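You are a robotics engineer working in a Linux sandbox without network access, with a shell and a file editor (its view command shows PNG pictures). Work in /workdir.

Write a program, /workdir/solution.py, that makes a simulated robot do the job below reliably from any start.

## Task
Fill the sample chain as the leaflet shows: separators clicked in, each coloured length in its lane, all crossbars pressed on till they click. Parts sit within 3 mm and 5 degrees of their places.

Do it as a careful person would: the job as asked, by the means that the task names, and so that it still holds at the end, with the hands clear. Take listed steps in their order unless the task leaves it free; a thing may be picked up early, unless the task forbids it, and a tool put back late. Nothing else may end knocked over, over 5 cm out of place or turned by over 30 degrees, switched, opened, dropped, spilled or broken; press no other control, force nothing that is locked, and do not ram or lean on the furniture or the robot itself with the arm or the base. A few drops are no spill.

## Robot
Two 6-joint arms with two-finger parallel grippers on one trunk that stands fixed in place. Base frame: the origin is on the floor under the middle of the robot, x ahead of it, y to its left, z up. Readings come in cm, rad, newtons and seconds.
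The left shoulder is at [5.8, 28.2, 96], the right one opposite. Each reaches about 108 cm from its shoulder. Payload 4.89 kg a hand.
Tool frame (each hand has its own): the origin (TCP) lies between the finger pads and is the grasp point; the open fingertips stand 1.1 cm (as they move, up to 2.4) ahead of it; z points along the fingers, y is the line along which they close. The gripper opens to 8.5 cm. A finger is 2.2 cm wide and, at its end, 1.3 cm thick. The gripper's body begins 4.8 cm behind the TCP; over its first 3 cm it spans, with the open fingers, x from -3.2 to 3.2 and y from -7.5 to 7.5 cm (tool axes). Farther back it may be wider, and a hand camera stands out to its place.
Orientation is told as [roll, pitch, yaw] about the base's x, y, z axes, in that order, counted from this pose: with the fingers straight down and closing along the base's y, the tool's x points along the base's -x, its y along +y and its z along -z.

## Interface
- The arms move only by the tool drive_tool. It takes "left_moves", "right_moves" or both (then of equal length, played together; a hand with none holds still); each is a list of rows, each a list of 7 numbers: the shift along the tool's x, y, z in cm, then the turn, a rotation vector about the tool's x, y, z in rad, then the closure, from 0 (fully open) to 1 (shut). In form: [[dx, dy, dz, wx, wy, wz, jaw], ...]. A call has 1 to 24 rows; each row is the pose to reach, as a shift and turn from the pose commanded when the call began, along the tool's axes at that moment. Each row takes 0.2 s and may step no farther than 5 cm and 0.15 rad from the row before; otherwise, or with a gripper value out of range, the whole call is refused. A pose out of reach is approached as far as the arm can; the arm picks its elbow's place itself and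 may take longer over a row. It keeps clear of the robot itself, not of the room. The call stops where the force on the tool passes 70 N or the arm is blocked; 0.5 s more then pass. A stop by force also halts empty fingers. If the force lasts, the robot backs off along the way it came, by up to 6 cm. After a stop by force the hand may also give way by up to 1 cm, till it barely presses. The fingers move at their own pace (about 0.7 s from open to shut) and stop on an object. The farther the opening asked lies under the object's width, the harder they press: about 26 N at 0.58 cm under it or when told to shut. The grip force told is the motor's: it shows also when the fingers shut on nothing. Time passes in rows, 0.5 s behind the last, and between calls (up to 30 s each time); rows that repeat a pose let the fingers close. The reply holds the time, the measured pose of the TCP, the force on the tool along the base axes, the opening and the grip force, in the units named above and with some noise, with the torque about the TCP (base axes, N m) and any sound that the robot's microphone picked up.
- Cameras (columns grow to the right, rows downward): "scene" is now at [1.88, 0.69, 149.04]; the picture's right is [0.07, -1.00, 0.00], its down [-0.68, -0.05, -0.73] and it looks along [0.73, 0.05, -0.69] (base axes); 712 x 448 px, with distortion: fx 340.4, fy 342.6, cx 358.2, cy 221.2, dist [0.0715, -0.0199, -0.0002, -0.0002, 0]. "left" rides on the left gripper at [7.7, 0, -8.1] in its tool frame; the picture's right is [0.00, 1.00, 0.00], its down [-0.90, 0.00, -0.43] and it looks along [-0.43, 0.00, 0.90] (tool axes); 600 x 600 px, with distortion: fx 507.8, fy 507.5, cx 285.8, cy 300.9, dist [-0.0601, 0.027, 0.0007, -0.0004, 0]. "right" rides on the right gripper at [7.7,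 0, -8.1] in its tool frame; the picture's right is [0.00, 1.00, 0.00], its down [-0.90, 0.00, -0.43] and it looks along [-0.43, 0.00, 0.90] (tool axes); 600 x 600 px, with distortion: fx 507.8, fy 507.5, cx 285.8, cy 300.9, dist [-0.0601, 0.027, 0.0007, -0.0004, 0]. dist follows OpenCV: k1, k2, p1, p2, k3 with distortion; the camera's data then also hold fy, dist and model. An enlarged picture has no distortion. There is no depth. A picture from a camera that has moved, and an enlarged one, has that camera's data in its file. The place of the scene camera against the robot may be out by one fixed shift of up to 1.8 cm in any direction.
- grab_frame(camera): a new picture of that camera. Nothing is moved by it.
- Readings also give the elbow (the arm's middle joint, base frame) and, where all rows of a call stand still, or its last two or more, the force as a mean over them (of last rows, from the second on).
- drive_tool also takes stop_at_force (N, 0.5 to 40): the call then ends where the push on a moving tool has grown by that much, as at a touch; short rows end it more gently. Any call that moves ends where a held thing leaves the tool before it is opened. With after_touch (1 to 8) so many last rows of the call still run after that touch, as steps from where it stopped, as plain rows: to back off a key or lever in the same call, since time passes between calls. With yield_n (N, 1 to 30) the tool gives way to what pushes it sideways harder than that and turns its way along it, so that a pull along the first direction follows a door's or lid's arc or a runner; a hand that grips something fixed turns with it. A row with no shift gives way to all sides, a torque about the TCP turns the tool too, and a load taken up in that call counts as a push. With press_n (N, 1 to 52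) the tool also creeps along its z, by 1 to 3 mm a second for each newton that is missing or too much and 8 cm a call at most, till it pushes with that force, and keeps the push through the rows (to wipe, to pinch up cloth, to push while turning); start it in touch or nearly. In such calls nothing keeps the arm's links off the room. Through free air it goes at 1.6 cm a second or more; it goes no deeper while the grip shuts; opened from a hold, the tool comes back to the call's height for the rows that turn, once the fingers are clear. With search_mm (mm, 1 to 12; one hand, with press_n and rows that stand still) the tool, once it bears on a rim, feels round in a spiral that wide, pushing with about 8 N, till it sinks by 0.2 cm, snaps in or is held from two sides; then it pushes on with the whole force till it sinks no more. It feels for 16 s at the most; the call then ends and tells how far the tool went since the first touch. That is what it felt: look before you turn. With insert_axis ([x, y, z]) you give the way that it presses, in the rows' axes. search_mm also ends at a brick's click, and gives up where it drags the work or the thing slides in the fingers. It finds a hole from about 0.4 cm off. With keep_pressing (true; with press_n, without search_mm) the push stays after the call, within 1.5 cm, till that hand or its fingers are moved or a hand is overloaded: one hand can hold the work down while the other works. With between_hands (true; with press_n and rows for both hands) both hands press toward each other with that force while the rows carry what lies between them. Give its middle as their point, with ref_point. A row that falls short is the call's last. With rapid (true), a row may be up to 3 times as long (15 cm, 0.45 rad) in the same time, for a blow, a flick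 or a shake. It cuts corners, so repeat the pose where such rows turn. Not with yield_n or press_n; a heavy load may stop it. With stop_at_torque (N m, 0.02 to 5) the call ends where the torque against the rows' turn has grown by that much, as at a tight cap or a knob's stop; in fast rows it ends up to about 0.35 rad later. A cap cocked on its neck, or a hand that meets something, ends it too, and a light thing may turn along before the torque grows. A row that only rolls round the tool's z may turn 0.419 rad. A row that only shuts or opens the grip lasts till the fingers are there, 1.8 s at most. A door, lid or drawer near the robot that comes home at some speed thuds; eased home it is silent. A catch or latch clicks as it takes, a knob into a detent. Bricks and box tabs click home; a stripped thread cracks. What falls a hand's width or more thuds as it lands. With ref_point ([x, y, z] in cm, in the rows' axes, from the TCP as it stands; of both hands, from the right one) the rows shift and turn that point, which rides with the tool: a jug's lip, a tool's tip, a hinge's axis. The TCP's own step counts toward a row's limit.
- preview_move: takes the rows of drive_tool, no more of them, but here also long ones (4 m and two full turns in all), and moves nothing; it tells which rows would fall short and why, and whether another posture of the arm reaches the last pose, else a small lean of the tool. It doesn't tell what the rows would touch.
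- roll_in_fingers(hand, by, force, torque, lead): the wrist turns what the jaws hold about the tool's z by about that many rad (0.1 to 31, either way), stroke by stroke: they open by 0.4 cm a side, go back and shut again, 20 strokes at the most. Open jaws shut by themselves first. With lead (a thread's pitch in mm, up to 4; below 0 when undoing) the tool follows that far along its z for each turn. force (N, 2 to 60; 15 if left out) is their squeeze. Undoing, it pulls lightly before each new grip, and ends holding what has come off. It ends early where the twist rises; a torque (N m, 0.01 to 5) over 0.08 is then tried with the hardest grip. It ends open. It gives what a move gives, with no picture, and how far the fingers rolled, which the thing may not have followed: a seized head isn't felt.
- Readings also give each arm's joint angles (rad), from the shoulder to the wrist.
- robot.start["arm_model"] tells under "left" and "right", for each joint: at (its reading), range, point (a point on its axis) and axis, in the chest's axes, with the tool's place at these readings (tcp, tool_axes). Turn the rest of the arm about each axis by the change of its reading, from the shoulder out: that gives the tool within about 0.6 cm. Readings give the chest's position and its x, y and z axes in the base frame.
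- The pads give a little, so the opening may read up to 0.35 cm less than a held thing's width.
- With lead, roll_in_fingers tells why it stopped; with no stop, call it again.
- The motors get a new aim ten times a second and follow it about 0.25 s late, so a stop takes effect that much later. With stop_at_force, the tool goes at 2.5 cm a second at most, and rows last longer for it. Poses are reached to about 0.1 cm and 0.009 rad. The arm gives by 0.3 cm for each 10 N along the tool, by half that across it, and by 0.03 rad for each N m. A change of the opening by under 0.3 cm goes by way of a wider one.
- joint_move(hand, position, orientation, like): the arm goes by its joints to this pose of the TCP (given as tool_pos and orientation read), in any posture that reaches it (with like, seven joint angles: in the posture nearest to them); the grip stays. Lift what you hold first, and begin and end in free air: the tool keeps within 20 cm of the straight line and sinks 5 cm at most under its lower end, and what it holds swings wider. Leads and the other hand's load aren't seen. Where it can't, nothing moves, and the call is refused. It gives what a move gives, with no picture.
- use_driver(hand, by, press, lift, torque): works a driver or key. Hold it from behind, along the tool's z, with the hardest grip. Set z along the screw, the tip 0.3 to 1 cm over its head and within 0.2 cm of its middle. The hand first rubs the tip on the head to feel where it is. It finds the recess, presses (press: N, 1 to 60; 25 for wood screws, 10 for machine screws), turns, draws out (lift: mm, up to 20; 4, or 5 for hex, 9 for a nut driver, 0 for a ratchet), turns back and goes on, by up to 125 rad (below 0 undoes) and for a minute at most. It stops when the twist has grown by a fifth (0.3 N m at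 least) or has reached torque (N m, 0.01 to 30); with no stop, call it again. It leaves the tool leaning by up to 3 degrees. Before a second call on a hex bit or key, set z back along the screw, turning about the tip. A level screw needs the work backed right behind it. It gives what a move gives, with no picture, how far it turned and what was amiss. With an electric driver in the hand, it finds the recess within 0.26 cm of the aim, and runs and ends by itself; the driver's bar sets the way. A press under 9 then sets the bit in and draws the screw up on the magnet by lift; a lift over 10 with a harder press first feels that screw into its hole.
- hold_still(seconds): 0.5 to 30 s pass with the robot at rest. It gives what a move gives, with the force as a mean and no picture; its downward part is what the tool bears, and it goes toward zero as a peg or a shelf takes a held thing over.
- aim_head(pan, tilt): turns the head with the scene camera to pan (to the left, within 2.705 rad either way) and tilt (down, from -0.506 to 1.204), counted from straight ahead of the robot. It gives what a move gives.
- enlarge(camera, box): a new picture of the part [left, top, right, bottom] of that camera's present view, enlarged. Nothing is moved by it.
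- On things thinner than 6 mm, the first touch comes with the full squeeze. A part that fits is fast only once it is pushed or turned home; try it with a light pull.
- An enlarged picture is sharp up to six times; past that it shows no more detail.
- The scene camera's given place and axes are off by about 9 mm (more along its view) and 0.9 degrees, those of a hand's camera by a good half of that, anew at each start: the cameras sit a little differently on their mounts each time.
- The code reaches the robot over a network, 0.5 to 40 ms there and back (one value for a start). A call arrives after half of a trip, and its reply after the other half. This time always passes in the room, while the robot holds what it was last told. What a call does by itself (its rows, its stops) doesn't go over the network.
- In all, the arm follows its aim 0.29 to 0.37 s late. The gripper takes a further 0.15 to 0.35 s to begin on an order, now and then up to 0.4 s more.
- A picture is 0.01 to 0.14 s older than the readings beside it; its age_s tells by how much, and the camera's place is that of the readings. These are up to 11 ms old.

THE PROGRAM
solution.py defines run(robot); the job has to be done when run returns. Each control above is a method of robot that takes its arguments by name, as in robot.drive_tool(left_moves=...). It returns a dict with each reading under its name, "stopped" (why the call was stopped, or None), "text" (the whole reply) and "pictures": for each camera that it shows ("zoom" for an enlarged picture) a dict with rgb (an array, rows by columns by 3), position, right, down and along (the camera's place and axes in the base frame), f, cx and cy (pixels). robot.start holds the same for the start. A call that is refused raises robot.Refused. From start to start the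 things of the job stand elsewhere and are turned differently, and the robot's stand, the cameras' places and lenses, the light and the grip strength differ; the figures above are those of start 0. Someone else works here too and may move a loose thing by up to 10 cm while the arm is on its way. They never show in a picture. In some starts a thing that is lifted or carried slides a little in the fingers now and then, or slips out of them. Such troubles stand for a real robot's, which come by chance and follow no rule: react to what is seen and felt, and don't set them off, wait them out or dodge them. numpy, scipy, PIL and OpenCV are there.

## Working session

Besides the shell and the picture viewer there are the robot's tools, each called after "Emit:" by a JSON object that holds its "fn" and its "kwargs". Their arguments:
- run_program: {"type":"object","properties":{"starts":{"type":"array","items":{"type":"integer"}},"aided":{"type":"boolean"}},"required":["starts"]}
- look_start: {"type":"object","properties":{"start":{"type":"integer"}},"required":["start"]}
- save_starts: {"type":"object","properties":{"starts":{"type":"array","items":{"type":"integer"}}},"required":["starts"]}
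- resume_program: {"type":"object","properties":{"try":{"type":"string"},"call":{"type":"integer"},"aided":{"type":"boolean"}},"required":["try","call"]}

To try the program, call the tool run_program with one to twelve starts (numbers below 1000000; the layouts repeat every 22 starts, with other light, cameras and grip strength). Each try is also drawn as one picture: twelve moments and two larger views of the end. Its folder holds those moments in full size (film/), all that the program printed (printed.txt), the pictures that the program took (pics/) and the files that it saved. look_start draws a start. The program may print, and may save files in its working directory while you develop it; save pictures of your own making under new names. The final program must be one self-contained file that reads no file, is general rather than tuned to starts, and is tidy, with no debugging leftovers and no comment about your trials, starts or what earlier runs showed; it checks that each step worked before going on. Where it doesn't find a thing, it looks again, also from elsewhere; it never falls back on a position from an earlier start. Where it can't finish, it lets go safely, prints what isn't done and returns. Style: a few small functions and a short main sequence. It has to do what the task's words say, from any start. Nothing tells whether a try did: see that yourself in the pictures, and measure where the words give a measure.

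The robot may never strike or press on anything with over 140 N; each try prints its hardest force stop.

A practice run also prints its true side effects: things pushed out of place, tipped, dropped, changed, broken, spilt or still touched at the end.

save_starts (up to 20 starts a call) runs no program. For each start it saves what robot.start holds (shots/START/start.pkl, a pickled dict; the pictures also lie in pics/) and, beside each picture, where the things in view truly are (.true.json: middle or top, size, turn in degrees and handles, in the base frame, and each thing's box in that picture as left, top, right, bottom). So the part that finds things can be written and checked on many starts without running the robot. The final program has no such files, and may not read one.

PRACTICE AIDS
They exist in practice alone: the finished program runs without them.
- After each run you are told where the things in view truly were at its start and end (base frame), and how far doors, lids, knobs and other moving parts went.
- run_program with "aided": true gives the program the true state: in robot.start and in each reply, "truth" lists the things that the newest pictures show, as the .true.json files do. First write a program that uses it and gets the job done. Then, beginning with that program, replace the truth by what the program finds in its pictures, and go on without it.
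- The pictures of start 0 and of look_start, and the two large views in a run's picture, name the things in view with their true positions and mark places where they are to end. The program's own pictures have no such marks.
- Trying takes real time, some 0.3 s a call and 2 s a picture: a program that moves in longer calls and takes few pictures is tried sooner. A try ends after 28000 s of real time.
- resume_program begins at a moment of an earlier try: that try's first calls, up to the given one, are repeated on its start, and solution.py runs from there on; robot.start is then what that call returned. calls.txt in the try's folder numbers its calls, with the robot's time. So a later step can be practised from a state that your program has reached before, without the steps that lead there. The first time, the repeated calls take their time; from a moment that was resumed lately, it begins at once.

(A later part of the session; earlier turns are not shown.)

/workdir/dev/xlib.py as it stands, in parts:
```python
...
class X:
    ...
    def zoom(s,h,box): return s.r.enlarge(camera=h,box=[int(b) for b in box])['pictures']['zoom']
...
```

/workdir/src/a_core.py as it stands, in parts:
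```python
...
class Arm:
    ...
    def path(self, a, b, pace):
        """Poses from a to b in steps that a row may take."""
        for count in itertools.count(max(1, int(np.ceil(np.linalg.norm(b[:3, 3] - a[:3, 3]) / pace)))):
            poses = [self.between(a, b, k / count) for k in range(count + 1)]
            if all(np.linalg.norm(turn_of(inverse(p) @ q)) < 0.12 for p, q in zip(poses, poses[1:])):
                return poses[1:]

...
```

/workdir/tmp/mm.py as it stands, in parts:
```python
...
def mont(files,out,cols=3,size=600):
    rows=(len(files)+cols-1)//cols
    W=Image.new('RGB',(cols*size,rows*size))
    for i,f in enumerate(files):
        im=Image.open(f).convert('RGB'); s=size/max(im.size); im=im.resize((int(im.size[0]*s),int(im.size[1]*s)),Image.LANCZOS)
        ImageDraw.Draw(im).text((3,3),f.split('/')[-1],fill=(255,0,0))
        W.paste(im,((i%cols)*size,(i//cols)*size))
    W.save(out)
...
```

```bash
cd /workdir; cut -c1-160 runs/010*/log.txt; python3 -c "
import sys,glob; sys.path.insert(0,'tmp'); from mm import mont
fs=sorted(glob.glob('runs/010*/pics/*zoom.png')); mont(fs[:5]+fs[-1:],'tmp/v.png',3,560)"
```

```text
at t 68.3 r [ -9.563 -35.795   2.726] z [ 0.001 -0.002 -1.   ] F [-0.4 -0.9 -0.4] T [-0.01 -0.01 -0.01] w 3.21 g 0.1  
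shut t 70.0 r [ -9.573 -35.795   2.716] z [ 0.001 -0.002 -1.   ] F [-0.1  0.   0. ] T [-0.01  0.02  0.01] w 1.99 g 32.0  
over t 76.9 r [0.076 0.026 8.086] z [-0.004 -0.009 -1.   ] F [ 0.  -0.1  0.2] T [-0.01  0.01 -0.02] w 1.99 g 32.3  
dz0.00 t 78.2 r [0.046 0.017 7.856] z [-0.004 -0.009 -1.   ] F [-0.1 -0.6  0.1] T [0.04 0.02 0.02] w 1.99 g 32.1  
dz1.00 t 79.4 r [0.046 0.027 7.746] z [-0.004 -0.009 -1.   ] F [-0.3 -0.7 -0.3] T [-0.04  0.01  0.  ] w 1.99 g 32.1  
dz2.00 t 80.7 r [0.027 0.037 7.536] z [-0.004 -0.009 -1.   ] F [ 0.   0.2 -0.6] T [ 0.   -0.03  0.02] w 1.99 g 31.9  
dz3.00 t 81.9 r [-0.063  0.037  7.446] z [-0.004 -0.009 -1.   ] F [0.6 0.6 0.5] T [-0.01  0.02 -0.03] w 1.99 g 31.8  
dz4.00 t 83.2 r [-0.054  0.027  7.256] z [-0.004 -0.009 -1.   ] F [-0.3 -0.1 -0.4] T [-0.02  0.01  0.01] w 1.99 g 31.5  
dz5.00 t 84.4 r [-0.064  0.017  7.116] z [-0.004 -0.009 -1.   ] F [ 0.5  0.4 -0.4] T [0.04 0.01 0.01] w 1.99 g 31.8  
dz6.00 t 85.7 r [-0.044 -0.003  6.936] z [-0.002 -0.009 -1.   ] F [ 0.2  0.1 -1.1] T [-0.01 -0.03 -0.01] w 1.99 g 31.7  
dz7.00 t 86.9 r [-0.034 -0.013  6.906] z [-0.    -0.007 -1.   ] F [ 0.1 -0.9  1.7] T [ 0.   -0.12 -0.05] w 1.99 g 31.9  
dz8.00 t 88.2 r [-0.024 -0.033  6.886] z [-0.    -0.007 -1.   ] F [-1.5 -1.7  3.3] T [ 0.03 -0.14 -0.03] w 1.99 g 31.7  
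dz9.00 t 89.4 r [-0.044 -0.053  6.526] z [-0.004 -0.009 -1.   ] F [-1.1 -0.2  2.4] T [ 0.    0.01 -0.02] w 1.99 g 31.9  
dz10.00 t 90.7 r [-0.044 -0.053  6.426] z [-0.002 -0.005 -1.   ] F [-0.1 -3.4  0.6] T [0.06 0.01 0.  ] w 1.99 g 32.0 {'heard': 'snap'} 
dz11.00 t 91.9 r [-0.044 -0.053  6.426] z [-0.002 -0.005 -1.   ] F [-0.8 -1.3  4.1] T [ 0.05 -0.01  0.01] w 1.99 g 32.0  
dz12.00 t 93.2 r [-0.044 -0.053  6.426] z [-0.002 -0.007 -1.   ] F [-3.3 -4.9  8.2] T [ 0.08  0.05 -0.03] w 1.99 g 31.8  
dz13.00 t 94.4 r [-0.044 -0.053  6.426] z [-0.002 -0.007 -1.   ] F [-3.5 -4.3 10.3] T [ 0.06  0.01 -0.04] w 1.99 g 31.7  
dz14.00 t 95.7 r [-0.044 -0.053  6.426] z [-0.002 -0.007 -1.   ] F [-4.5 -4.7 11.9] T [ 0.05  0.09 -0.02] w 1.99 g 31.4  
dz15.00 t 96.9 r [-0.044 -0.053  6.426] z [-0.002 -0.007 -1.   ] F [-4.5 -5.1 16.4] T [-0.03  0.09 -0.04] w 1.99 g 31.7  
dz16.00 t 98.2 r [-0.044 -0.053  6.426] z [-0.002 -0.007 -1.   ] F [-5.3 -5.  18.4] T [-0.07  0.12 -0.04] w 1.99 g 31.5  
dz17.00 t 99.4 r [-0.044 -0.043  6.426] z [-0.002 -0.009 -1.   ] F [-6.4 -6.4 21.7] T [-0.07  0.13 -0.05] w 1.99 g 31.6  
dz18.00 t 100.7 r [-0.044 -0.043  6.426] z [-0.002 -0.009 -1.   ] F [-6.4 -6.4 24.5] T [-0.09  0.17 -0.05] w 1.99 g 31.8  
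dz19.00 t 101.9 r [-0.044 -0.043  6.426] z [-0.   -0.01 -1.  ] F [-7.8 -7.4 27.4] T [-0.12  0.19 -0.05] w 1.99 g 32.1  
open t 104.2 r [-0.044 -0.053  6.426] z [-0.002 -0.009 -1.   ] F [0.6 0.1 0.2] T [-0.04  0.    0.02] w 3.16 g 0.0  
[(array([-0.014, -0.083,  4.4  ]), 90.0, 0)]
at t 113.2 r [ -9.062 -22.518   2.806] z [ 0.    -0.002 -1.   ] F [ 0.1  0.8 -0.2] T [ 0.    0.   -0.01] w 3.16 g 0.1  
shut t 114.8 r [ -9.062 -22.518   2.806] z [ 0.    -0.002 -1.   ] F [ 0.4 -0.7 -0.2] T [ 0.01 -0.01 -0.02] w 1.99 g 31.6  
over t 121.4 r [0.151 5.616 8.056] z [ 0.  0. -1.] F [-0.6 -0.6 -0.4] T [ 0.04  0.02 -0.01] w 1.99 g 32.2  
touch t 123.3 r [0.16  5.586 6.966] z [ 0.  0. -1.] F [-1.  -0.7  1.2] T [ 0.   -0.12  0.  ] w 1.99 g 32.2  stopped in row 7 (right hand): the force on the tool
press10 t 126.4 r [0.14  5.526 6.496] z [-0.007 -0.003 -1.   ] F [-1.1 -3.6  8.4] T [-0.1   0.2  -0.02] w 1.99 g 31.9 {'heard': 'snap'} 
press25 t 129.4 r [0.13  5.526 6.486] z [-0.002 -0.002 -1.   ] F [-7.3 -7.5 24.9] T [-0.12  0.21 -0.08] w 1.99 g 31.8  
open t 131.7 r [0.13  5.516 6.486] z [-0.002  0.    -1.   ] F [-0.1 -0.1  0.4] T [-0.03  0.02 -0.05] w 3.27 g 0.0  
[(array([-0.014, -0.083,  4.4  ]), 90.0, 0), (array([0.02 , 5.517, 4.4  ]), -90.0, 0)]
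at t 141.0 r [ 11.301 -41.703   2.716] z [-0.002  0.002 -1.   ] F [ 1.  -0.7 -0.1] T [0.   0.01 0.  ] w 3.27 g 0.0  
shut t 142.9 r [ 11.291 -41.703   2.716] z [-0.002  0.002 -1.   ] F [0.1 0.3 0.2] T [ 0.01 -0.02 -0.01] w 2.02 g 31.9  
over t 149.5 r [-0.017 -5.433  8.016] z [-0.003  0.003 -1.   ] F [-0.3 -0.2 -0.2] T [ 0.01 -0.03  0.  ] w 2.02 g 31.9  
touch t 151.3 r [ 0.013 -5.443  7.016] z [ 0.005  0.003 -1.   ] F [-0.5 -1.2  0.2] T [-0.01  0.07  0.05] w 2.02 g 31.6  stopped in row 7 (right hand): the force
press10 t 154.4 r [ 0.013 -5.473  6.976] z [ 0.008  0.005 -1.   ] F [-3.1 -3.  10.3] T [0.01 0.   0.16] w 2.02 g 32.1  
press25 t 157.4 r [ 0.022 -5.553  6.596] z [ 0.012  0.002 -1.   ] F [-8.7 -7.1 24.6] T [-0.06  0.05  0.08] w 2.02 g 32.0  
open t 159.8 r [ 0.002 -5.593  6.636] z [ 0.012  0.002 -1.   ] F [-0.3 -0.4  0.4] T [ 0.01 -0.02  0.  ] w 3.29 g 0.0  
[(array([-0.014, -0.083,  4.4  ]), 90.0, 0), (array([-0.048, -5.683,  4.5  ]), -90.0, 0), (array([0.02 , 5.517, 4.4  ]), -90.0, 0)]
```

View /workdir/tmp/v.png

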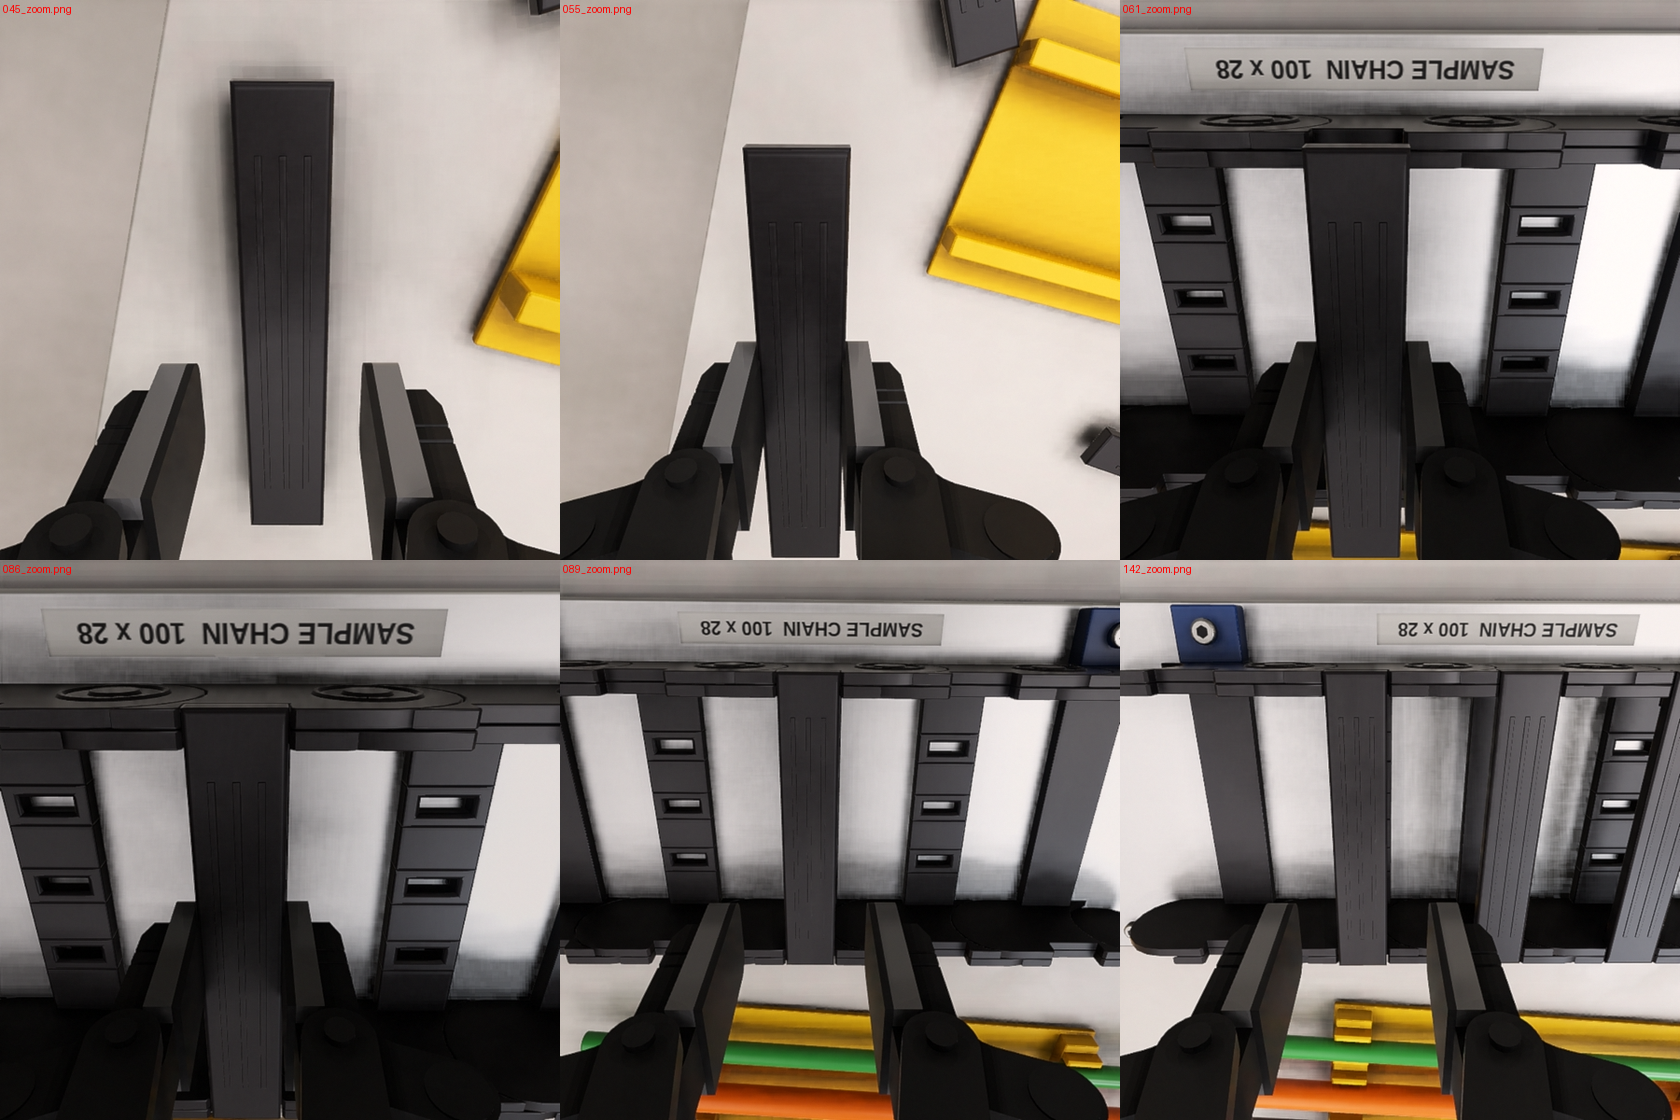

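```bash
cd /workdir && ls -la . src dev tmp | head -120 && cat src/a_core.py
```

```text
.:
total 64
drwxr-xr-x  9 agent agent  4096 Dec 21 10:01 .
drwxr-xr-x 22 root  root   4096 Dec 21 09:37 ..
drwxr-xr-x  2 agent agent  4096 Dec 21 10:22 dev
drwxr-xr-x  2 agent agent  4096 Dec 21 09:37 pics
drwxr-xr-x 13 agent agent  4096 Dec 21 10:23 runs
drwxr-xr-x 22 agent agent  4096 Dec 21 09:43 shots
-rw-r--r--  1 agent agent 20498 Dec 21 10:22 solution.py
drwxr-xr-x  2 agent agent  4096 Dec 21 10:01 src
drwxr-xr-x  3 agent agent  4096 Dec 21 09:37 start0
drwxr-xr-x  2 agent agent  4096 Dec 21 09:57 tmp

dev:
total 68
drwxr-xr-x 2 agent agent 4096 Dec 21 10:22 .
drwxr-xr-x 9 agent agent 4096 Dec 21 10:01 ..
-rw-r--r-- 1 agent agent 1369 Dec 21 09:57 ba.py
-rw-r--r-- 1 agent agent  991 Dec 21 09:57 ba2.py
-rw-r--r-- 1 agent agent 1331 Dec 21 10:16 dbg.py
-rw-r--r-- 1 agent agent 1162 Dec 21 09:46 e1.py
-rw-r--r-- 1 agent agent  659 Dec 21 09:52 e2.py
-rw-r--r-- 1 agent agent  455 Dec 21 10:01 e3.py
-rw-r--r-- 1 agent agent 1572 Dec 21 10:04 e4.py
-rw-r--r-- 1 agent agent 3131 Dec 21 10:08 e5.py
-rw-r--r-- 1 agent agent  438 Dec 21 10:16 e6.py
-rw-r--r-- 1 agent agent 1470 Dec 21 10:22 e7.py
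-rw-r--r-- 1 agent agent  434 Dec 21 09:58 g1.py
-rw-r--r-- 1 agent agent 1165 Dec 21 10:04 mk.py
-rw-r--r-- 1 agent agent 3014 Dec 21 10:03 off.py
-rw-r--r-- 1 agent agent 4103 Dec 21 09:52 xlib.py

src:
total 28
drwxr-xr-x 2 agent agent  4096 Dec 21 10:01 .
drwxr-xr-x 9 agent agent  4096 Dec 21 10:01 ..
-rw-r--r-- 1 agent agent 14200 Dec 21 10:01 a_core.py
-rw-r--r-- 1 agent agent  1008 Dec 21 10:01 b_job.py

tmp:
total 7948
drwxr-xr-x 2 agent agent    4096 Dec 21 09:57 .
drwxr-xr-x 9 agent agent    4096 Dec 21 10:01 ..
-rw-r--r-- 1 agent agent     443 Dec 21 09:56 ba.pkl
-rw-r--r-- 1 agent agent     292 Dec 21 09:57 ba_l.pkl
-rw-r--r-- 1 agent agent     310 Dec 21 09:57 ba_r.pkl
-rw-r--r-- 1 agent agent 3013335 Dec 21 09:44 m0.png
-rw-r--r-- 1 agent agent 3039186 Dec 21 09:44 m1.png
-rw-r--r-- 1 agent agent     795 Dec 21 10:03 mm.py
-rw-r--r-- 1 agent agent     299 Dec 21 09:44 mont.py
-rw-r--r-- 1 agent agent     871 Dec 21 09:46 tr.py
-rw-r--r-- 1 agent agent 2049135 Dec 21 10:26 v.png
"""Fill the sample chain: six separators, four coloured lengths, five crossbars.

Lengths are in cm. All poses are 4 x 4 matrices in the chain's frame: origin on the bench
under the chain's middle, x across the chain (away from the robot), y along it, z up.
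"""
import itertools

import cv2
import numpy as np
from scipy.optimize import least_squares
from scipy.spatial.transform import Rotation

X, Y, Z = np.eye(3)
BENCH_HEIGHT = 74.0
FINGERS_DOWN = np.diag([-1.0, 1.0, -1.0])
CAMERA_AT = np.array([7.7, 0.0, -8.1])
CAMERA_LEAN = 0.447
TRAVEL_Z = 13.0

FLOOR_Z, NOTCH_Z, WALL_Z = 1.6, 4.4, 5.0
LINKS = (-11.2, -5.6, 0.0, 5.6, 11.2)
SCREWS = np.array([[sx * x, sy * y, z] for x, y, z in ((6.9, 11.2, 2.5), (6.8, 17.3, 1.5))
                   for sx in (-1, 1) for sy in (-1, 1)])


class Failed(Exception):
    """A step did not work."""


# ---------------------------------------------------------------- geometry

def unit(v):
    return np.asarray(v, float) / np.linalg.norm(v)


def turn(vector):
    return Rotation.from_rotvec(np.array(vector, float)).as_matrix()


def turn_of(matrix):
    return Rotation.from_matrix(matrix[:3, :3]).as_rotvec()


def pose(place=(0, 0, 0), axes=np.eye(3)):
    result = np.eye(4)
    result[:3, :3], result[:3, 3] = axes, place
    return result


def step(six):
    return pose(six[:3], turn(six[3:6]))


def inverse(p):
    return pose(-p[:3, 3] @ p[:3, :3], p[:3, :3].T)


def apply(p, points):
    return np.asarray(points, float) @ p[:3, :3].T + p[:3, 3]


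def shifted(p, by):
    return pose(by) @ p


def axes_from(z, y):
    """Right-handed axes with this z, and their y as near to the given one as can be."""
    z = unit(z)
    x = unit(np.cross(y, z))
    return np.column_stack([x, np.cross(z, x), z])


def span(low, high, spacing):
    return np.linspace(low, high, int(round((high - low) / spacing)) + 1)


def lattice(xs, ys, zs):
    return np.stack(np.meshgrid(xs, ys, zs, indexing="ij"), -1).reshape(-1, 3).astype(float)


def plane(xs, ys, z):
    return lattice(xs, ys, [z]).reshape(len(xs), len(ys), 3)


# ---------------------------------------------------------------- pictures

class View:
    """An undistorted picture with the pose of its camera."""

    def __init__(self, picture, eye):
        self.rgb = np.ascontiguousarray(picture["rgb"])
        self.grey = cv2.cvtColor(self.rgb, cv2.COLOR_RGB2GRAY).astype(np.float32)
        self.f, self.centre = picture["f"], np.array([picture["cx"], picture["cy"]])
        axes = np.column_stack([picture["right"], picture["down"], picture["along"]])
        self.told = pose(picture["position"], Rotation.from_matrix(axes).as_matrix())
        self.eye = eye

    @property
    def pose(self):
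        return inverse(self.eye.chain) @ self.told @ self.eye.mount

    def project(self, points):
        q = apply(inverse(self.pose), points)
        return q[..., :2] / np.maximum(q[..., 2:], 1e-3) * self.f + self.centre

    def scale(self, points):
        """Pixels per cm at these points."""
        return self.f / np.linalg.norm(points - self.pose[:3, 3], axis=-1)

    def sample(self, image, points, outside=0.0):
        uv = self.project(points).astype(np.float32)
        flat = uv.reshape(-1, 2)
        flat = np.resize(flat, (-(-len(flat) // 512), 512, 2))
        got = cv2.remap(image, flat, None, cv2.INTER_LINEAR, borderValue=(outside,) * 4)
        count = uv.size // 2
        return got.reshape((-1,) + image.shape[2:])[:count].reshape(uv.shape[:-1] + image.shape[2:])

    def darkness(self):
        """1 on black plastic, 0 on anything bright or coloured."""
        value = self.rgb.max(2).astype(np.float32)
        return np.clip((0.62 - value / np.percentile(value, 80)) / 0.16, 0, 1).astype(np.float32)


class Eye:
    """A camera, with what has been learnt about its mount and the chain's place."""

    def __init__(self, robot, name, chain):
        self.robot, self.name, self.chain, self.mount = robot, name, chain, np.eye(4)
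        self.lens = robot.start["pictures"][name]

    def picture(self, told=None, points=None):
        """The whole view, or the part that holds the points (seen from the camera pose told)."""
        size = np.array(self.lens["rgb"].shape[1::-1], float)
        low, high = np.zeros(2), size
        if points is not None:
            q = apply(inverse(inverse(self.chain) @ told @ self.mount), points)
            uv = q[:, :2] / np.maximum(q[:, 2:], 1.0) * self.lens["f"] + [self.lens["cx"], self.lens["cy"]]
            half = size / 2 * np.clip((np.ptp(uv, axis=0) / size).max(), 1 / 6, 1)
            middle = np.clip((uv.min(0) + uv.max(0)) / 2, half, size - half)
            low, high = middle - half, middle + half
        reply = self.robot.enlarge(camera=self.name, box=[int(round(c)) for c in (*low, *high)])
        return View(reply["pictures"]["zoom"], self)


# ---------------------------------------------------------------- arms

class Arm:
    """One arm with its gripper and its camera; poses are in the chain's frame."""

    OFFSET, WRIST, HAND, REACH = 13.4, 10.0, 24.2, 80.8

    def __init__(self, robot, name, chain):
        self.robot, self.name = robot, name
        self.side = 1 if name == "left" else -1
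        self.eye = Eye(robot, name, chain)
        self.reply, self.jaw = robot.start, 0.0
        self.foot = np.add(robot.start["chest position"], [6.0, 42.0 * self.side, 0.0])

    def reading(self, key):
        return np.array(self.reply[f"{self.name}_{key}"], float)

    @property
    def pose(self):
        axes = Rotation.from_euler("xyz", self.reading("orientation")).as_matrix() @ FINGERS_DOWN
        return inverse(self.eye.chain) @ pose(self.reading("tool_pos"), axes)

    @property
    def base(self):
        return apply(inverse(self.eye.chain), self.foot)

    def wrist(self, place, z):
        """How far the arm is stretched, and the tool's x axis at zero roll of the wrist."""
        centre = place - self.HAND * z - self.base
        aside = np.arcsin(min(1.0, self.OFFSET / np.hypot(*centre[:2])))
        heading = np.arctan2(centre[1], centre[0]) + self.side * aside
        ahead = np.array([np.cos(heading), np.sin(heading), 0.0])
        link = unit(np.cross(z, np.cross(Z, ahead)))
        joint = centre - self.WRIST * link
        return np.hypot(joint @ ahead, joint[2]), -link

    def posture(self, tool):
        stretch, x = self.wrist(tool[:3, 3], tool[:3, 2])
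        return stretch, np.arctan2(x @ tool[:3, 1], x @ tool[:3, 0])

    def reaches(self, tool):
        stretch, roll = self.posture(tool)
        return 30 < stretch < self.REACH and abs(roll) < 2.95

    def between(self, a, b, share):
        """The pose on the way from a to b, with the wrist kept within its range."""
        place = a[:3, 3] + share * (b[:3, 3] - a[:3, 3])
        if np.linalg.norm(turn_of(inverse(a) @ b)) < 0.5 and abs(self.posture(a)[1] - self.posture(b)[1]) < 1.5:
            return pose(place, a[:3, :3] @ turn(share * turn_of(inverse(a) @ b)))
        z = unit(a[:3, 2] + share * (b[:3, 2] - a[:3, 2]))
        roll = (1 - share) * self.posture(a)[1] + share * self.posture(b)[1]
        x = turn(-z * roll) @ self.wrist(place, z)[1]
        return pose(place, np.column_stack([x, np.cross(z, x), z]))

    def path(self, a, b, pace):
        """Poses from a to b in steps that a row may take."""
        for count in itertools.count(max(1, int(np.ceil(np.linalg.norm(b[:3, 3] - a[:3, 3]) / pace)))):
            poses = [self.between(a, b, k / count) for k in range(count + 1)]
            if all(np.linalg.norm(turn_of(inverse(p) @ q)) < 0.12 for p, q in zip(poses, poses[1:])):
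                return poses[1:]

    def drive(self, poses, **options):
        """Play the poses as rows; returns why the arm stopped, if it did."""
        start = inverse(self.pose)
        rows = [[*(start @ p)[:3, 3], *turn_of(start @ p), self.jaw] for p in poses]
        self.reply = self.robot.drive_tool(**{f"{self.name}_moves": np.array(rows).tolist()}, **options)
        return self.reply["stopped"]

    def move(self, *goals, pace=4.0, **options):
        """Go through the goals in turn; returns why the arm stopped, if it did."""
        poses = [self.pose]
        for goal in goals:
            poses += self.path(poses[-1], goal, pace)
        for chunk in np.array_split(np.array(poses[1:]), -(-(len(poses) - 1) // 18)):
            if self.drive(chunk, **options):
                return self.reply["stopped"]
        return None

    def settle(self, goal):
        """Take out what a long move leaves over."""
        for _ in range(3):
            error = inverse(self.pose) @ goal
            if np.linalg.norm(error[:3, 3]) < 0.03 and np.linalg.norm(turn_of(error)) < 0.005:
                return
            self.move(goal)

    def camera_on(self, target, distance, heading, slant):
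        """The tool pose whose camera faces the target along the heading, slanted from straight down."""
        axes = turn(Z * heading) @ turn(Y * (CAMERA_LEAN - slant)) @ FINGERS_DOWN
        along = axes @ turn(-Y * CAMERA_LEAN) @ Z
        return pose(target - distance * along - axes @ CAMERA_AT, axes)

    def look(self, points=None):
        camera = pose(CAMERA_AT, turn(-Y * CAMERA_LEAN) @ turn(Z * np.pi / 2))
        return self.eye.picture(self.eye.chain @ self.pose @ camera, points)


# ---------------------------------------------------------------- the chain

def chain_offset(view, reach, angles):
    """The shift and turn on the bench that lay the chain's black ladder on the picture."""
    walls = lattice([-5.4, 5.4], span(-14, 14, 1.4), [2.0, 3.2, 4.3])
    rungs = lattice(span(-4, 4, 1), LINKS, [FLOOR_Z])
    gaps = lattice(span(-2, 4, 1), [-14, -8.4, -2.8, 2.8, 8.4, 14], [1.0])
    around = np.vstack([lattice([-9.5, 11], span(-15, 15, 1.5), [0]), lattice(span(-6, 6, 1.5), [-18, 18], [1])])
    dark = cv2.GaussianBlur(view.darkness(), (0, 0), 0.25 * float(view.scale(np.zeros(3))))
    best = np.zeros(3)
    for spacing, width, turns in ((max(0.4, reach / 30), reach, angles), (0.2, 1.0, span(-0.04, 0.04, 0.02))):
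        shifts = best * [1, 1, 0] + lattice(span(-width, width, spacing), span(-width, width, spacing), [0])
        tried = []
        for angle in best[2] + np.asarray(turns):
            score = sum(weight * view.sample(dark, shifts[:, None] + part @ turn(Z * angle).T, 0.3).mean(1)
                        for weight, part in ((1, walls), (0.7, rungs), (-0.8, gaps), (-0.6, around)))
            tried.append((score.max(), *shifts[score.argmax(), :2], angle))
        top, *best = max(tried)
        best = np.array(best)
    return top, pose(best * [1, 1, 0], turn(Z * best[2]))


def find_screw(view, near, reach):
    """The pixel of the hexagon socket of the screw near that point, or None."""
    cell, rim = 0.04, 10
    offsets = span(-reach - rim * cell, reach + rim * cell, cell)
    points = near + plane(offsets, offsets, 0)
    patch = view.sample(view.grey, points)
    radius = np.hypot(*np.mgrid[-rim:rim + 1, -rim:rim + 1]) * cell
    head, mask = cv2.GaussianBlur(np.float32(radius > 0.2), (0, 0), 1), np.float32(radius < 0.35)
    kernel = (head - head[mask > 0].mean()) * mask
    contrast = cv2.matchTemplate(patch, kernel / (kernel ** 2).sum(), cv2.TM_CCORR)
    match = np.nan_to_num(cv2.matchTemplate(patch, head, cv2.TM_CCOEFF_NORMED, mask=mask), posinf=0, neginf=0)
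    match *= np.clip(contrast / 40, 0, 1)
    i, j = np.add(np.unravel_index(match[1:-1, 1:-1].argmax(), np.subtract(match.shape, 2)), 1)
    if match[i, j] < 0.75:
        return None
    peak = [(a - c) / (2 * (a - 2 * b + c) - 1e-9) for a, b, c in (match[i - 1:i + 2, j], match[i, j - 1:j + 2])]
    return view.project(points[i + rim, j + rim] + cell * np.clip([*peak, 0], -1, 1))


def sightings(view, offset, reach):
    found = [(view, screw, find_screw(view, apply(offset, screw), reach)) for screw in SCREWS]
    return [item for item in found if item[2] is not None]


def adjust(eye, seen, chain_doubt, mount_doubt):
    """Fit the camera's mount and the chain's place to the screws seen; returns their errors."""
    chain, mount = eye.chain, np.r_[eye.mount[:3, 3], turn_of(eye.mount)]

    def errors(x):
        eye.mount, eye.chain = step(x[:6]), chain @ step([*x[6:9], 0, 0, x[9]])
        misses = [(view.project(screw) - uv) / view.scale(screw) for view, screw, uv in seen]
        return np.r_[0.02 * x[:6] / mount_doubt, 0.02 * x[6:] / chain_doubt, np.ravel(misses)]

    x = least_squares(errors, np.r_[mount, np.zeros(4)], loss="soft_l1", f_scale=0.04).x
    return np.linalg.norm(errors(x)[10:].reshape(-1, 2), axis=1)


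def calibrate(arm):
    """Look at the chain's screws from all round, which gives the camera's mount and the chain's place."""
    doubts = np.array([5, 5, 2, 0.3]), np.array([0.8, 0.8, 0.8, 0.01, 0.01, 0.01])
    views, seen = [], []
    for distance, heading, slant in ((36, 1.6, 0.1), (30, 2.5, -0.35), (29, 1.6, 0.6), (33, 0, 0.55),
                                     (30, -1.5, 0.65), (31, -1.0, 0.2)):
        tools = (arm.camera_on(2 * Z + unit(arm.base * [1, 1, 0]) * back, distance, arm.side * heading, slant)
                 for back in range(0, 16))
        tool = next((t for t in tools if arm.reaches(t)), None)
        if tool is None or arm.move(tool, tool):
            continue
        views.append(arm.look())
        score, offset = chain_offset(views[-1], 3.0 if seen else 6.0, [0.0] if seen else span(-0.15, 0.15, 0.05))
        if not seen:
            arm.eye.chain, offset = arm.eye.chain @ offset, np.eye(4)
        seen += sightings(views[-1], offset, 0.8)
        if seen:
            adjust(arm.eye, seen, *doubts)
    for reach in (0.4, 0.2):
        seen = [item for view in views for item in sightings(view, np.eye(4), reach)]
        if len(seen) < 14:
            raise Failed("the chain's screws were not found")
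        misses = adjust(arm.eye, seen, *doubts)
    print(arm.name, len(seen), np.median(misses), misses.max(), arm.eye.mount[:3, 3], turn_of(arm.eye.mount), arm.eye.chain[:3, 3], turn_of(arm.eye.chain))  # DEBUG
    if np.median(misses) > 0.08:
        raise Failed("the hand camera could not be calibrated")
```

```bash
cd /workdir && cat src/b_job.py && cat dev/dbg.py dev/mk.py dev/off.py tmp/mm.py tmp/tr.py
```

```text
class Job:
    def __init__(self, robot):
        self.robot = robot
        guess = pose([78.0, 0.0, BENCH_HEIGHT])
        self.left, self.right = Arm(robot, "left", guess), Arm(robot, "right", guess)
        self.head = Eye(robot, "scene", guess)

    def park(self, arm):
        rest = inverse(arm.eye.chain) @ pose([48, 62 * arm.side, 104], FINGERS_DOWN)
        arm.move(rest)

    def overview(self, points=None):
        return self.head.picture(self.head_told, points)

    def find_chain(self):
        self.park(self.left)
        self.park(self.right)
        self.robot.aim_head(pan=0.0, tilt=0.76)
        view = self.head.picture()
        self.head_told = view.told
        view = self.overview(lattice([-20, 25], [-45, 45], [0]))
        score, offset = chain_offset(view, 27.0, span(-0.5, 0.5, 0.1))
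        print("chain", score, (self.head.chain @ offset)[:3, 3], turn_of(offset))  # DEBUG
        self.left.eye.chain = self.right.eye.chain = self.head.chain = self.head.chain @ offset


import pickle
np.set_printoptions(precision=3, suppress=True, linewidth=170)
KNOWN={'stopped','text','time','truth','pictures','chest position','chest axes','head pan, tilt','arm_model'}|{h+'_'+k for h in('left','right') for k in('tool_pos','orientation','wrist_force','wrist_torque','grip_width','grip_force','joint angles','elbow')}
def show(arm,tag=''):
    st=arm.reply; p=arm.pose
    print(tag,'t',st['time'],arm.name[0],p[:3,3],'z',p[:3,2],'F',arm.reading('wrist_force'),'T',arm.reading('wrist_torque'),'w',arm.reading('grip_width'),'g',arm.reading('grip_force'),{k:v for k,v in st.items() if k not in KNOWN and 'joints allow' not in k and 'mean force' not in k and 'stopped' not in k} or '',(st['stopped'] or '')[:60])
def truth(robot,arm,name,cam='scene'):
    out=[]
    for t in robot.grab_frame(camera=cam)['truth']:
        if name in t['name'] and 'stand' not in t['name']:
            c=apply(inverse(arm.eye.chain),t['centre']); c[2]=t['centre'][2]-74
            out.append((c,t['yaw'],t['tilt']))
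    return out

import builtins
_log=open('log.txt','w')
def print(*a): builtins.print(*a,file=_log,flush=True)
def trace():
    d=Arm.drive
    def drive(self,poses,**o):
        r=d(self,poses,**o); show(self,'   .%d yaw%.3f'%(len(poses),np.arctan2(self.pose[1,1],self.pose[0,1]))); return r
    Arm.drive=drive
import sys,pickle,glob
# mk.py exp.py [calrun]
src=''.join(open(f).read() for f in sorted(glob.glob('/workdir/src/*.py')) if 'z_main' not in f)+open('/workdir/dev/dbg.py').read()
if len(sys.argv)>2:
    cal=pickle.load(open(f'/workdir/runs/{sys.argv[2]}/cal.pkl','rb'))
    import json
    lens={c:json.load(open(f'/workdir/runs/{sys.argv[2]}/pics/000_{c}.json')) for c in('left','right','scene')}
    src+=f'''
CAL={ {k:[m.tolist() for m in v] for k,v in cal.items()} !r}
LENS={lens!r}
def resumed(robot):
    robot.start['pictures']={{c:dict(l,rgb=np.zeros((448,712,3) if c=='scene' else (600,600,3),np.uint8)) for c,l in LENS.items()}}
    robot.start.update(robot.hold_still(seconds=0.5)|{{'pictures':robot.start['pictures']}})
    job=Job(robot)
    for a in (job.left,job.right):
        a.eye.chain,a.eye.mount=map(np.array,CAL[a.name])
        a.jaw=1. if a.reading('grip_force')>5 else float(np.clip(1-a.reading('grip_width')/8.5,0,1))
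    job.head.chain=job.left.eye.chain
    if 'scene' in CAL: job.head.chain,job.head.mount,job.head_told=map(np.array,CAL['scene'])
    return job
'''
open('/workdir/solution.py','w').write(src+open(sys.argv[1]).read())
import numpy as np, cv2, json, glob, pickle
from scipy.spatial.transform import Rotation as Rot
from scipy.optimize import least_squares
def rv(v): return Rot.from_rotvec(np.array(v,float)).as_matrix()
def rundir(n):
    n=str(n).split('.'); return glob.glob('/workdir/runs/%03d_*%s'%(int(n[0]),'start'+n[1] if n[1:] else ''))[0]
def loadpic(n,k):
    f=glob.glob(f'{rundir(n)}/pics/{k:03d}_*.png')[0]
    d=json.load(open(f[:-4]+'.json')); d['rgb']=cv2.imread(f)[:,:,::-1].copy()
    return d
class V:
    def __init__(s,d,fix=np.zeros(6)):
        s.d=d; s.rgb=d['rgb']; s.g=cv2.cvtColor(s.rgb,cv2.COLOR_RGB2GRAY).astype(np.float32); s.f=d['f']; s.c=np.array([d['cx'],d['cy']])
        s.R0=Rot.from_matrix(np.c_[d['right'],d['down'],d['along']]).as_matrix(); s.p0=np.array(d['position']); s.set(fix)
    def set(s,fix): s.R=s.R0@rv(fix[3:6]); s.p=s.p0+s.R0@fix[:3]; return s
    def proj(s,P): q=(np.asarray(P,float)-s.p)@s.R; return q[...,:2]/q[...,2:]*s.f+s.c
    def ray(s,uv): uv=np.asarray(uv,float); return np.concatenate([(uv-s.c)/s.f,np.ones(uv.shape[:-1]+(1,))],-1)@s.R.T
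    def back(s,uv,z): r=s.ray(uv); return s.p+r*((z-s.p[2])/r[...,2:])
    def sample(s,P,img=None):
        uv=s.proj(P).astype(np.float32); return cv2.remap(s.rgb if img is None else img,uv[...,0],uv[...,1],cv2.INTER_LINEAR)
def grid(o,a,b,ra,rb,step):
    A,B=np.meshgrid(np.arange(ra[0],ra[1]+1e-9,step),np.arange(rb[0],rb[1]+1e-9,step))
    return np.array(o,float)+A[...,None]*np.array(a,float)+B[...,None]*np.array(b,float)
def screw(v,P,rad=1.0):
    st=.04; G=grid(P,[1,0,0],[0,1,0],(-rad-.48,rad+.48),(-rad-.48,rad+.48),st); im=v.sample(G,v.g)
    r=np.hypot(*np.mgrid[-12:13,-12:13])*st; t=cv2.GaussianBlur((r>.2).astype(np.float32),(0,0),1); m=(r<.35).astype(np.float32)
    sc=np.nan_to_num(cv2.matchTemplate(im,t,cv2.TM_CCOEFF_NORMED,mask=m),posinf=0,neginf=0)
    k=(t-(t*m).sum()/m.sum())*m; k/=(k*k).sum(); amp=cv2.matchTemplate(im,k,cv2.TM_CCORR); sc2=sc*np.clip(amp/60,0,1)
    i,j=np.unravel_index(sc2[1:-1,1:-1].argmax(),(sc.shape[0]-2,sc.shape[1]-2)); i+=1;j+=1
    f=lambda a,b,c:(a-c)/(2*(a-2*b+c)-1e-9)
    Q=G[i+12,j+12]+st*np.array([f(*sc[i,j-1:j+2]),f(*sc[i-1:i+2,j]),0])
    return v.proj(Q),sc2[i,j]
def ortho(v,o,a,b,ra,rb,step=.02,gamma=.55,tick=1.):
    im=v.sample(grid(o,a,b,ra,rb,step)); im=(255*(im/255.)**gamma).astype(np.uint8).copy()
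    for t in np.arange(np.ceil(ra[0]/tick)*tick,ra[1],tick):
        x=int(round((t-ra[0])/step)); im[::6,x]=(255,0,0); cv2.putText(im,f'{t:g}',(x+1,10),0,.35,(0,0,255))
    for t in np.arange(np.ceil(rb[0]/tick)*tick,rb[1],tick):
        y=int(round((t-rb[0])/step)); im[y,::6]=(255,0,0); cv2.putText(im,f'{t:g}',(1,y-1),0,.35,(0,0,255))
    return im
def sheet(ims,cols,out='/workdir/tmp/v.png'):
    h=max(i.shape[0] for i in ims); w=max(i.shape[1] for i in ims); W=np.zeros((h*((len(ims)+cols-1)//cols),w*cols,3),np.uint8)
    for k,i in enumerate(ims): W[k//cols*h:k//cols*h+i.shape[0],k%cols*w:k%cols*w+i.shape[1]]=i
    cv2.imwrite(out,W[:,:,::-1])
import sys,glob
from PIL import Image, ImageDraw
def mont(files,out,cols=3,size=600):
    rows=(len(files)+cols-1)//cols
    W=Image.new('RGB',(cols*size,rows*size))
    for i,f in enumerate(files):
        im=Image.open(f).convert('RGB'); s=size/max(im.size); im=im.resize((int(im.size[0]*s),int(im.size[1]*s)),Image.LANCZOS)
        ImageDraw.Draw(im).text((3,3),f.split('/')[-1],fill=(255,0,0))
        W.paste(im,((i%cols)*size,(i//cols)*size))
    W.save(out)
if __name__=='__main__':
    d=glob.glob('runs/%03d_*%s'%(int(sys.argv[1].split('.')[0]),'start'+sys.argv[1].split('.')[1] if '.' in sys.argv[1] else ''))[0]; cols=int(sys.argv[2]); size=int(sys.argv[3])
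    fs=[]
    for a in sys.argv[4:]: fs+=sorted(glob.glob(f'{d}/pics/{int(a):03d}_*.png'))
    mont(fs,'tmp/v.png',cols,size)
import json,glob,pickle
for s in range(20):
    T={}
    for f in glob.glob(f'shots/{s}/pics/*.true.json'):
        d=json.load(open(f))
        for t in d['things']: T[(t['name'],tuple(t['centre']))]=t
    st=pickle.load(open(f'shots/{s}/start.pkl','rb'))
    print('==',s,st['left_tool_pos'],st['right_tool_pos'],st['chest position'],'f',st['pictures']['scene']['f'],st['pictures']['left']['f'],st['pictures']['right']['f'],st['pictures']['scene']['position'])
    print('  cab',[ (k[0][:4],*t['centre'],t['yaw'],t['tilt']) for k,t in sorted(T.items()) if 'sample' in k[0]])
    print('  bar',[ (*t['centre'],t['yaw'],t['tilt']) for k,t in sorted(T.items()) if k[0]=='crossbar'])
    print('  oth',[ (k[0],*t['centre'],t['yaw'],t['size']) for k,t in sorted(T.items()) if k[0] not in('crossbar','separator') and 'sample' not in k[0]], sum(k[0]=='separator' for k in T))
```

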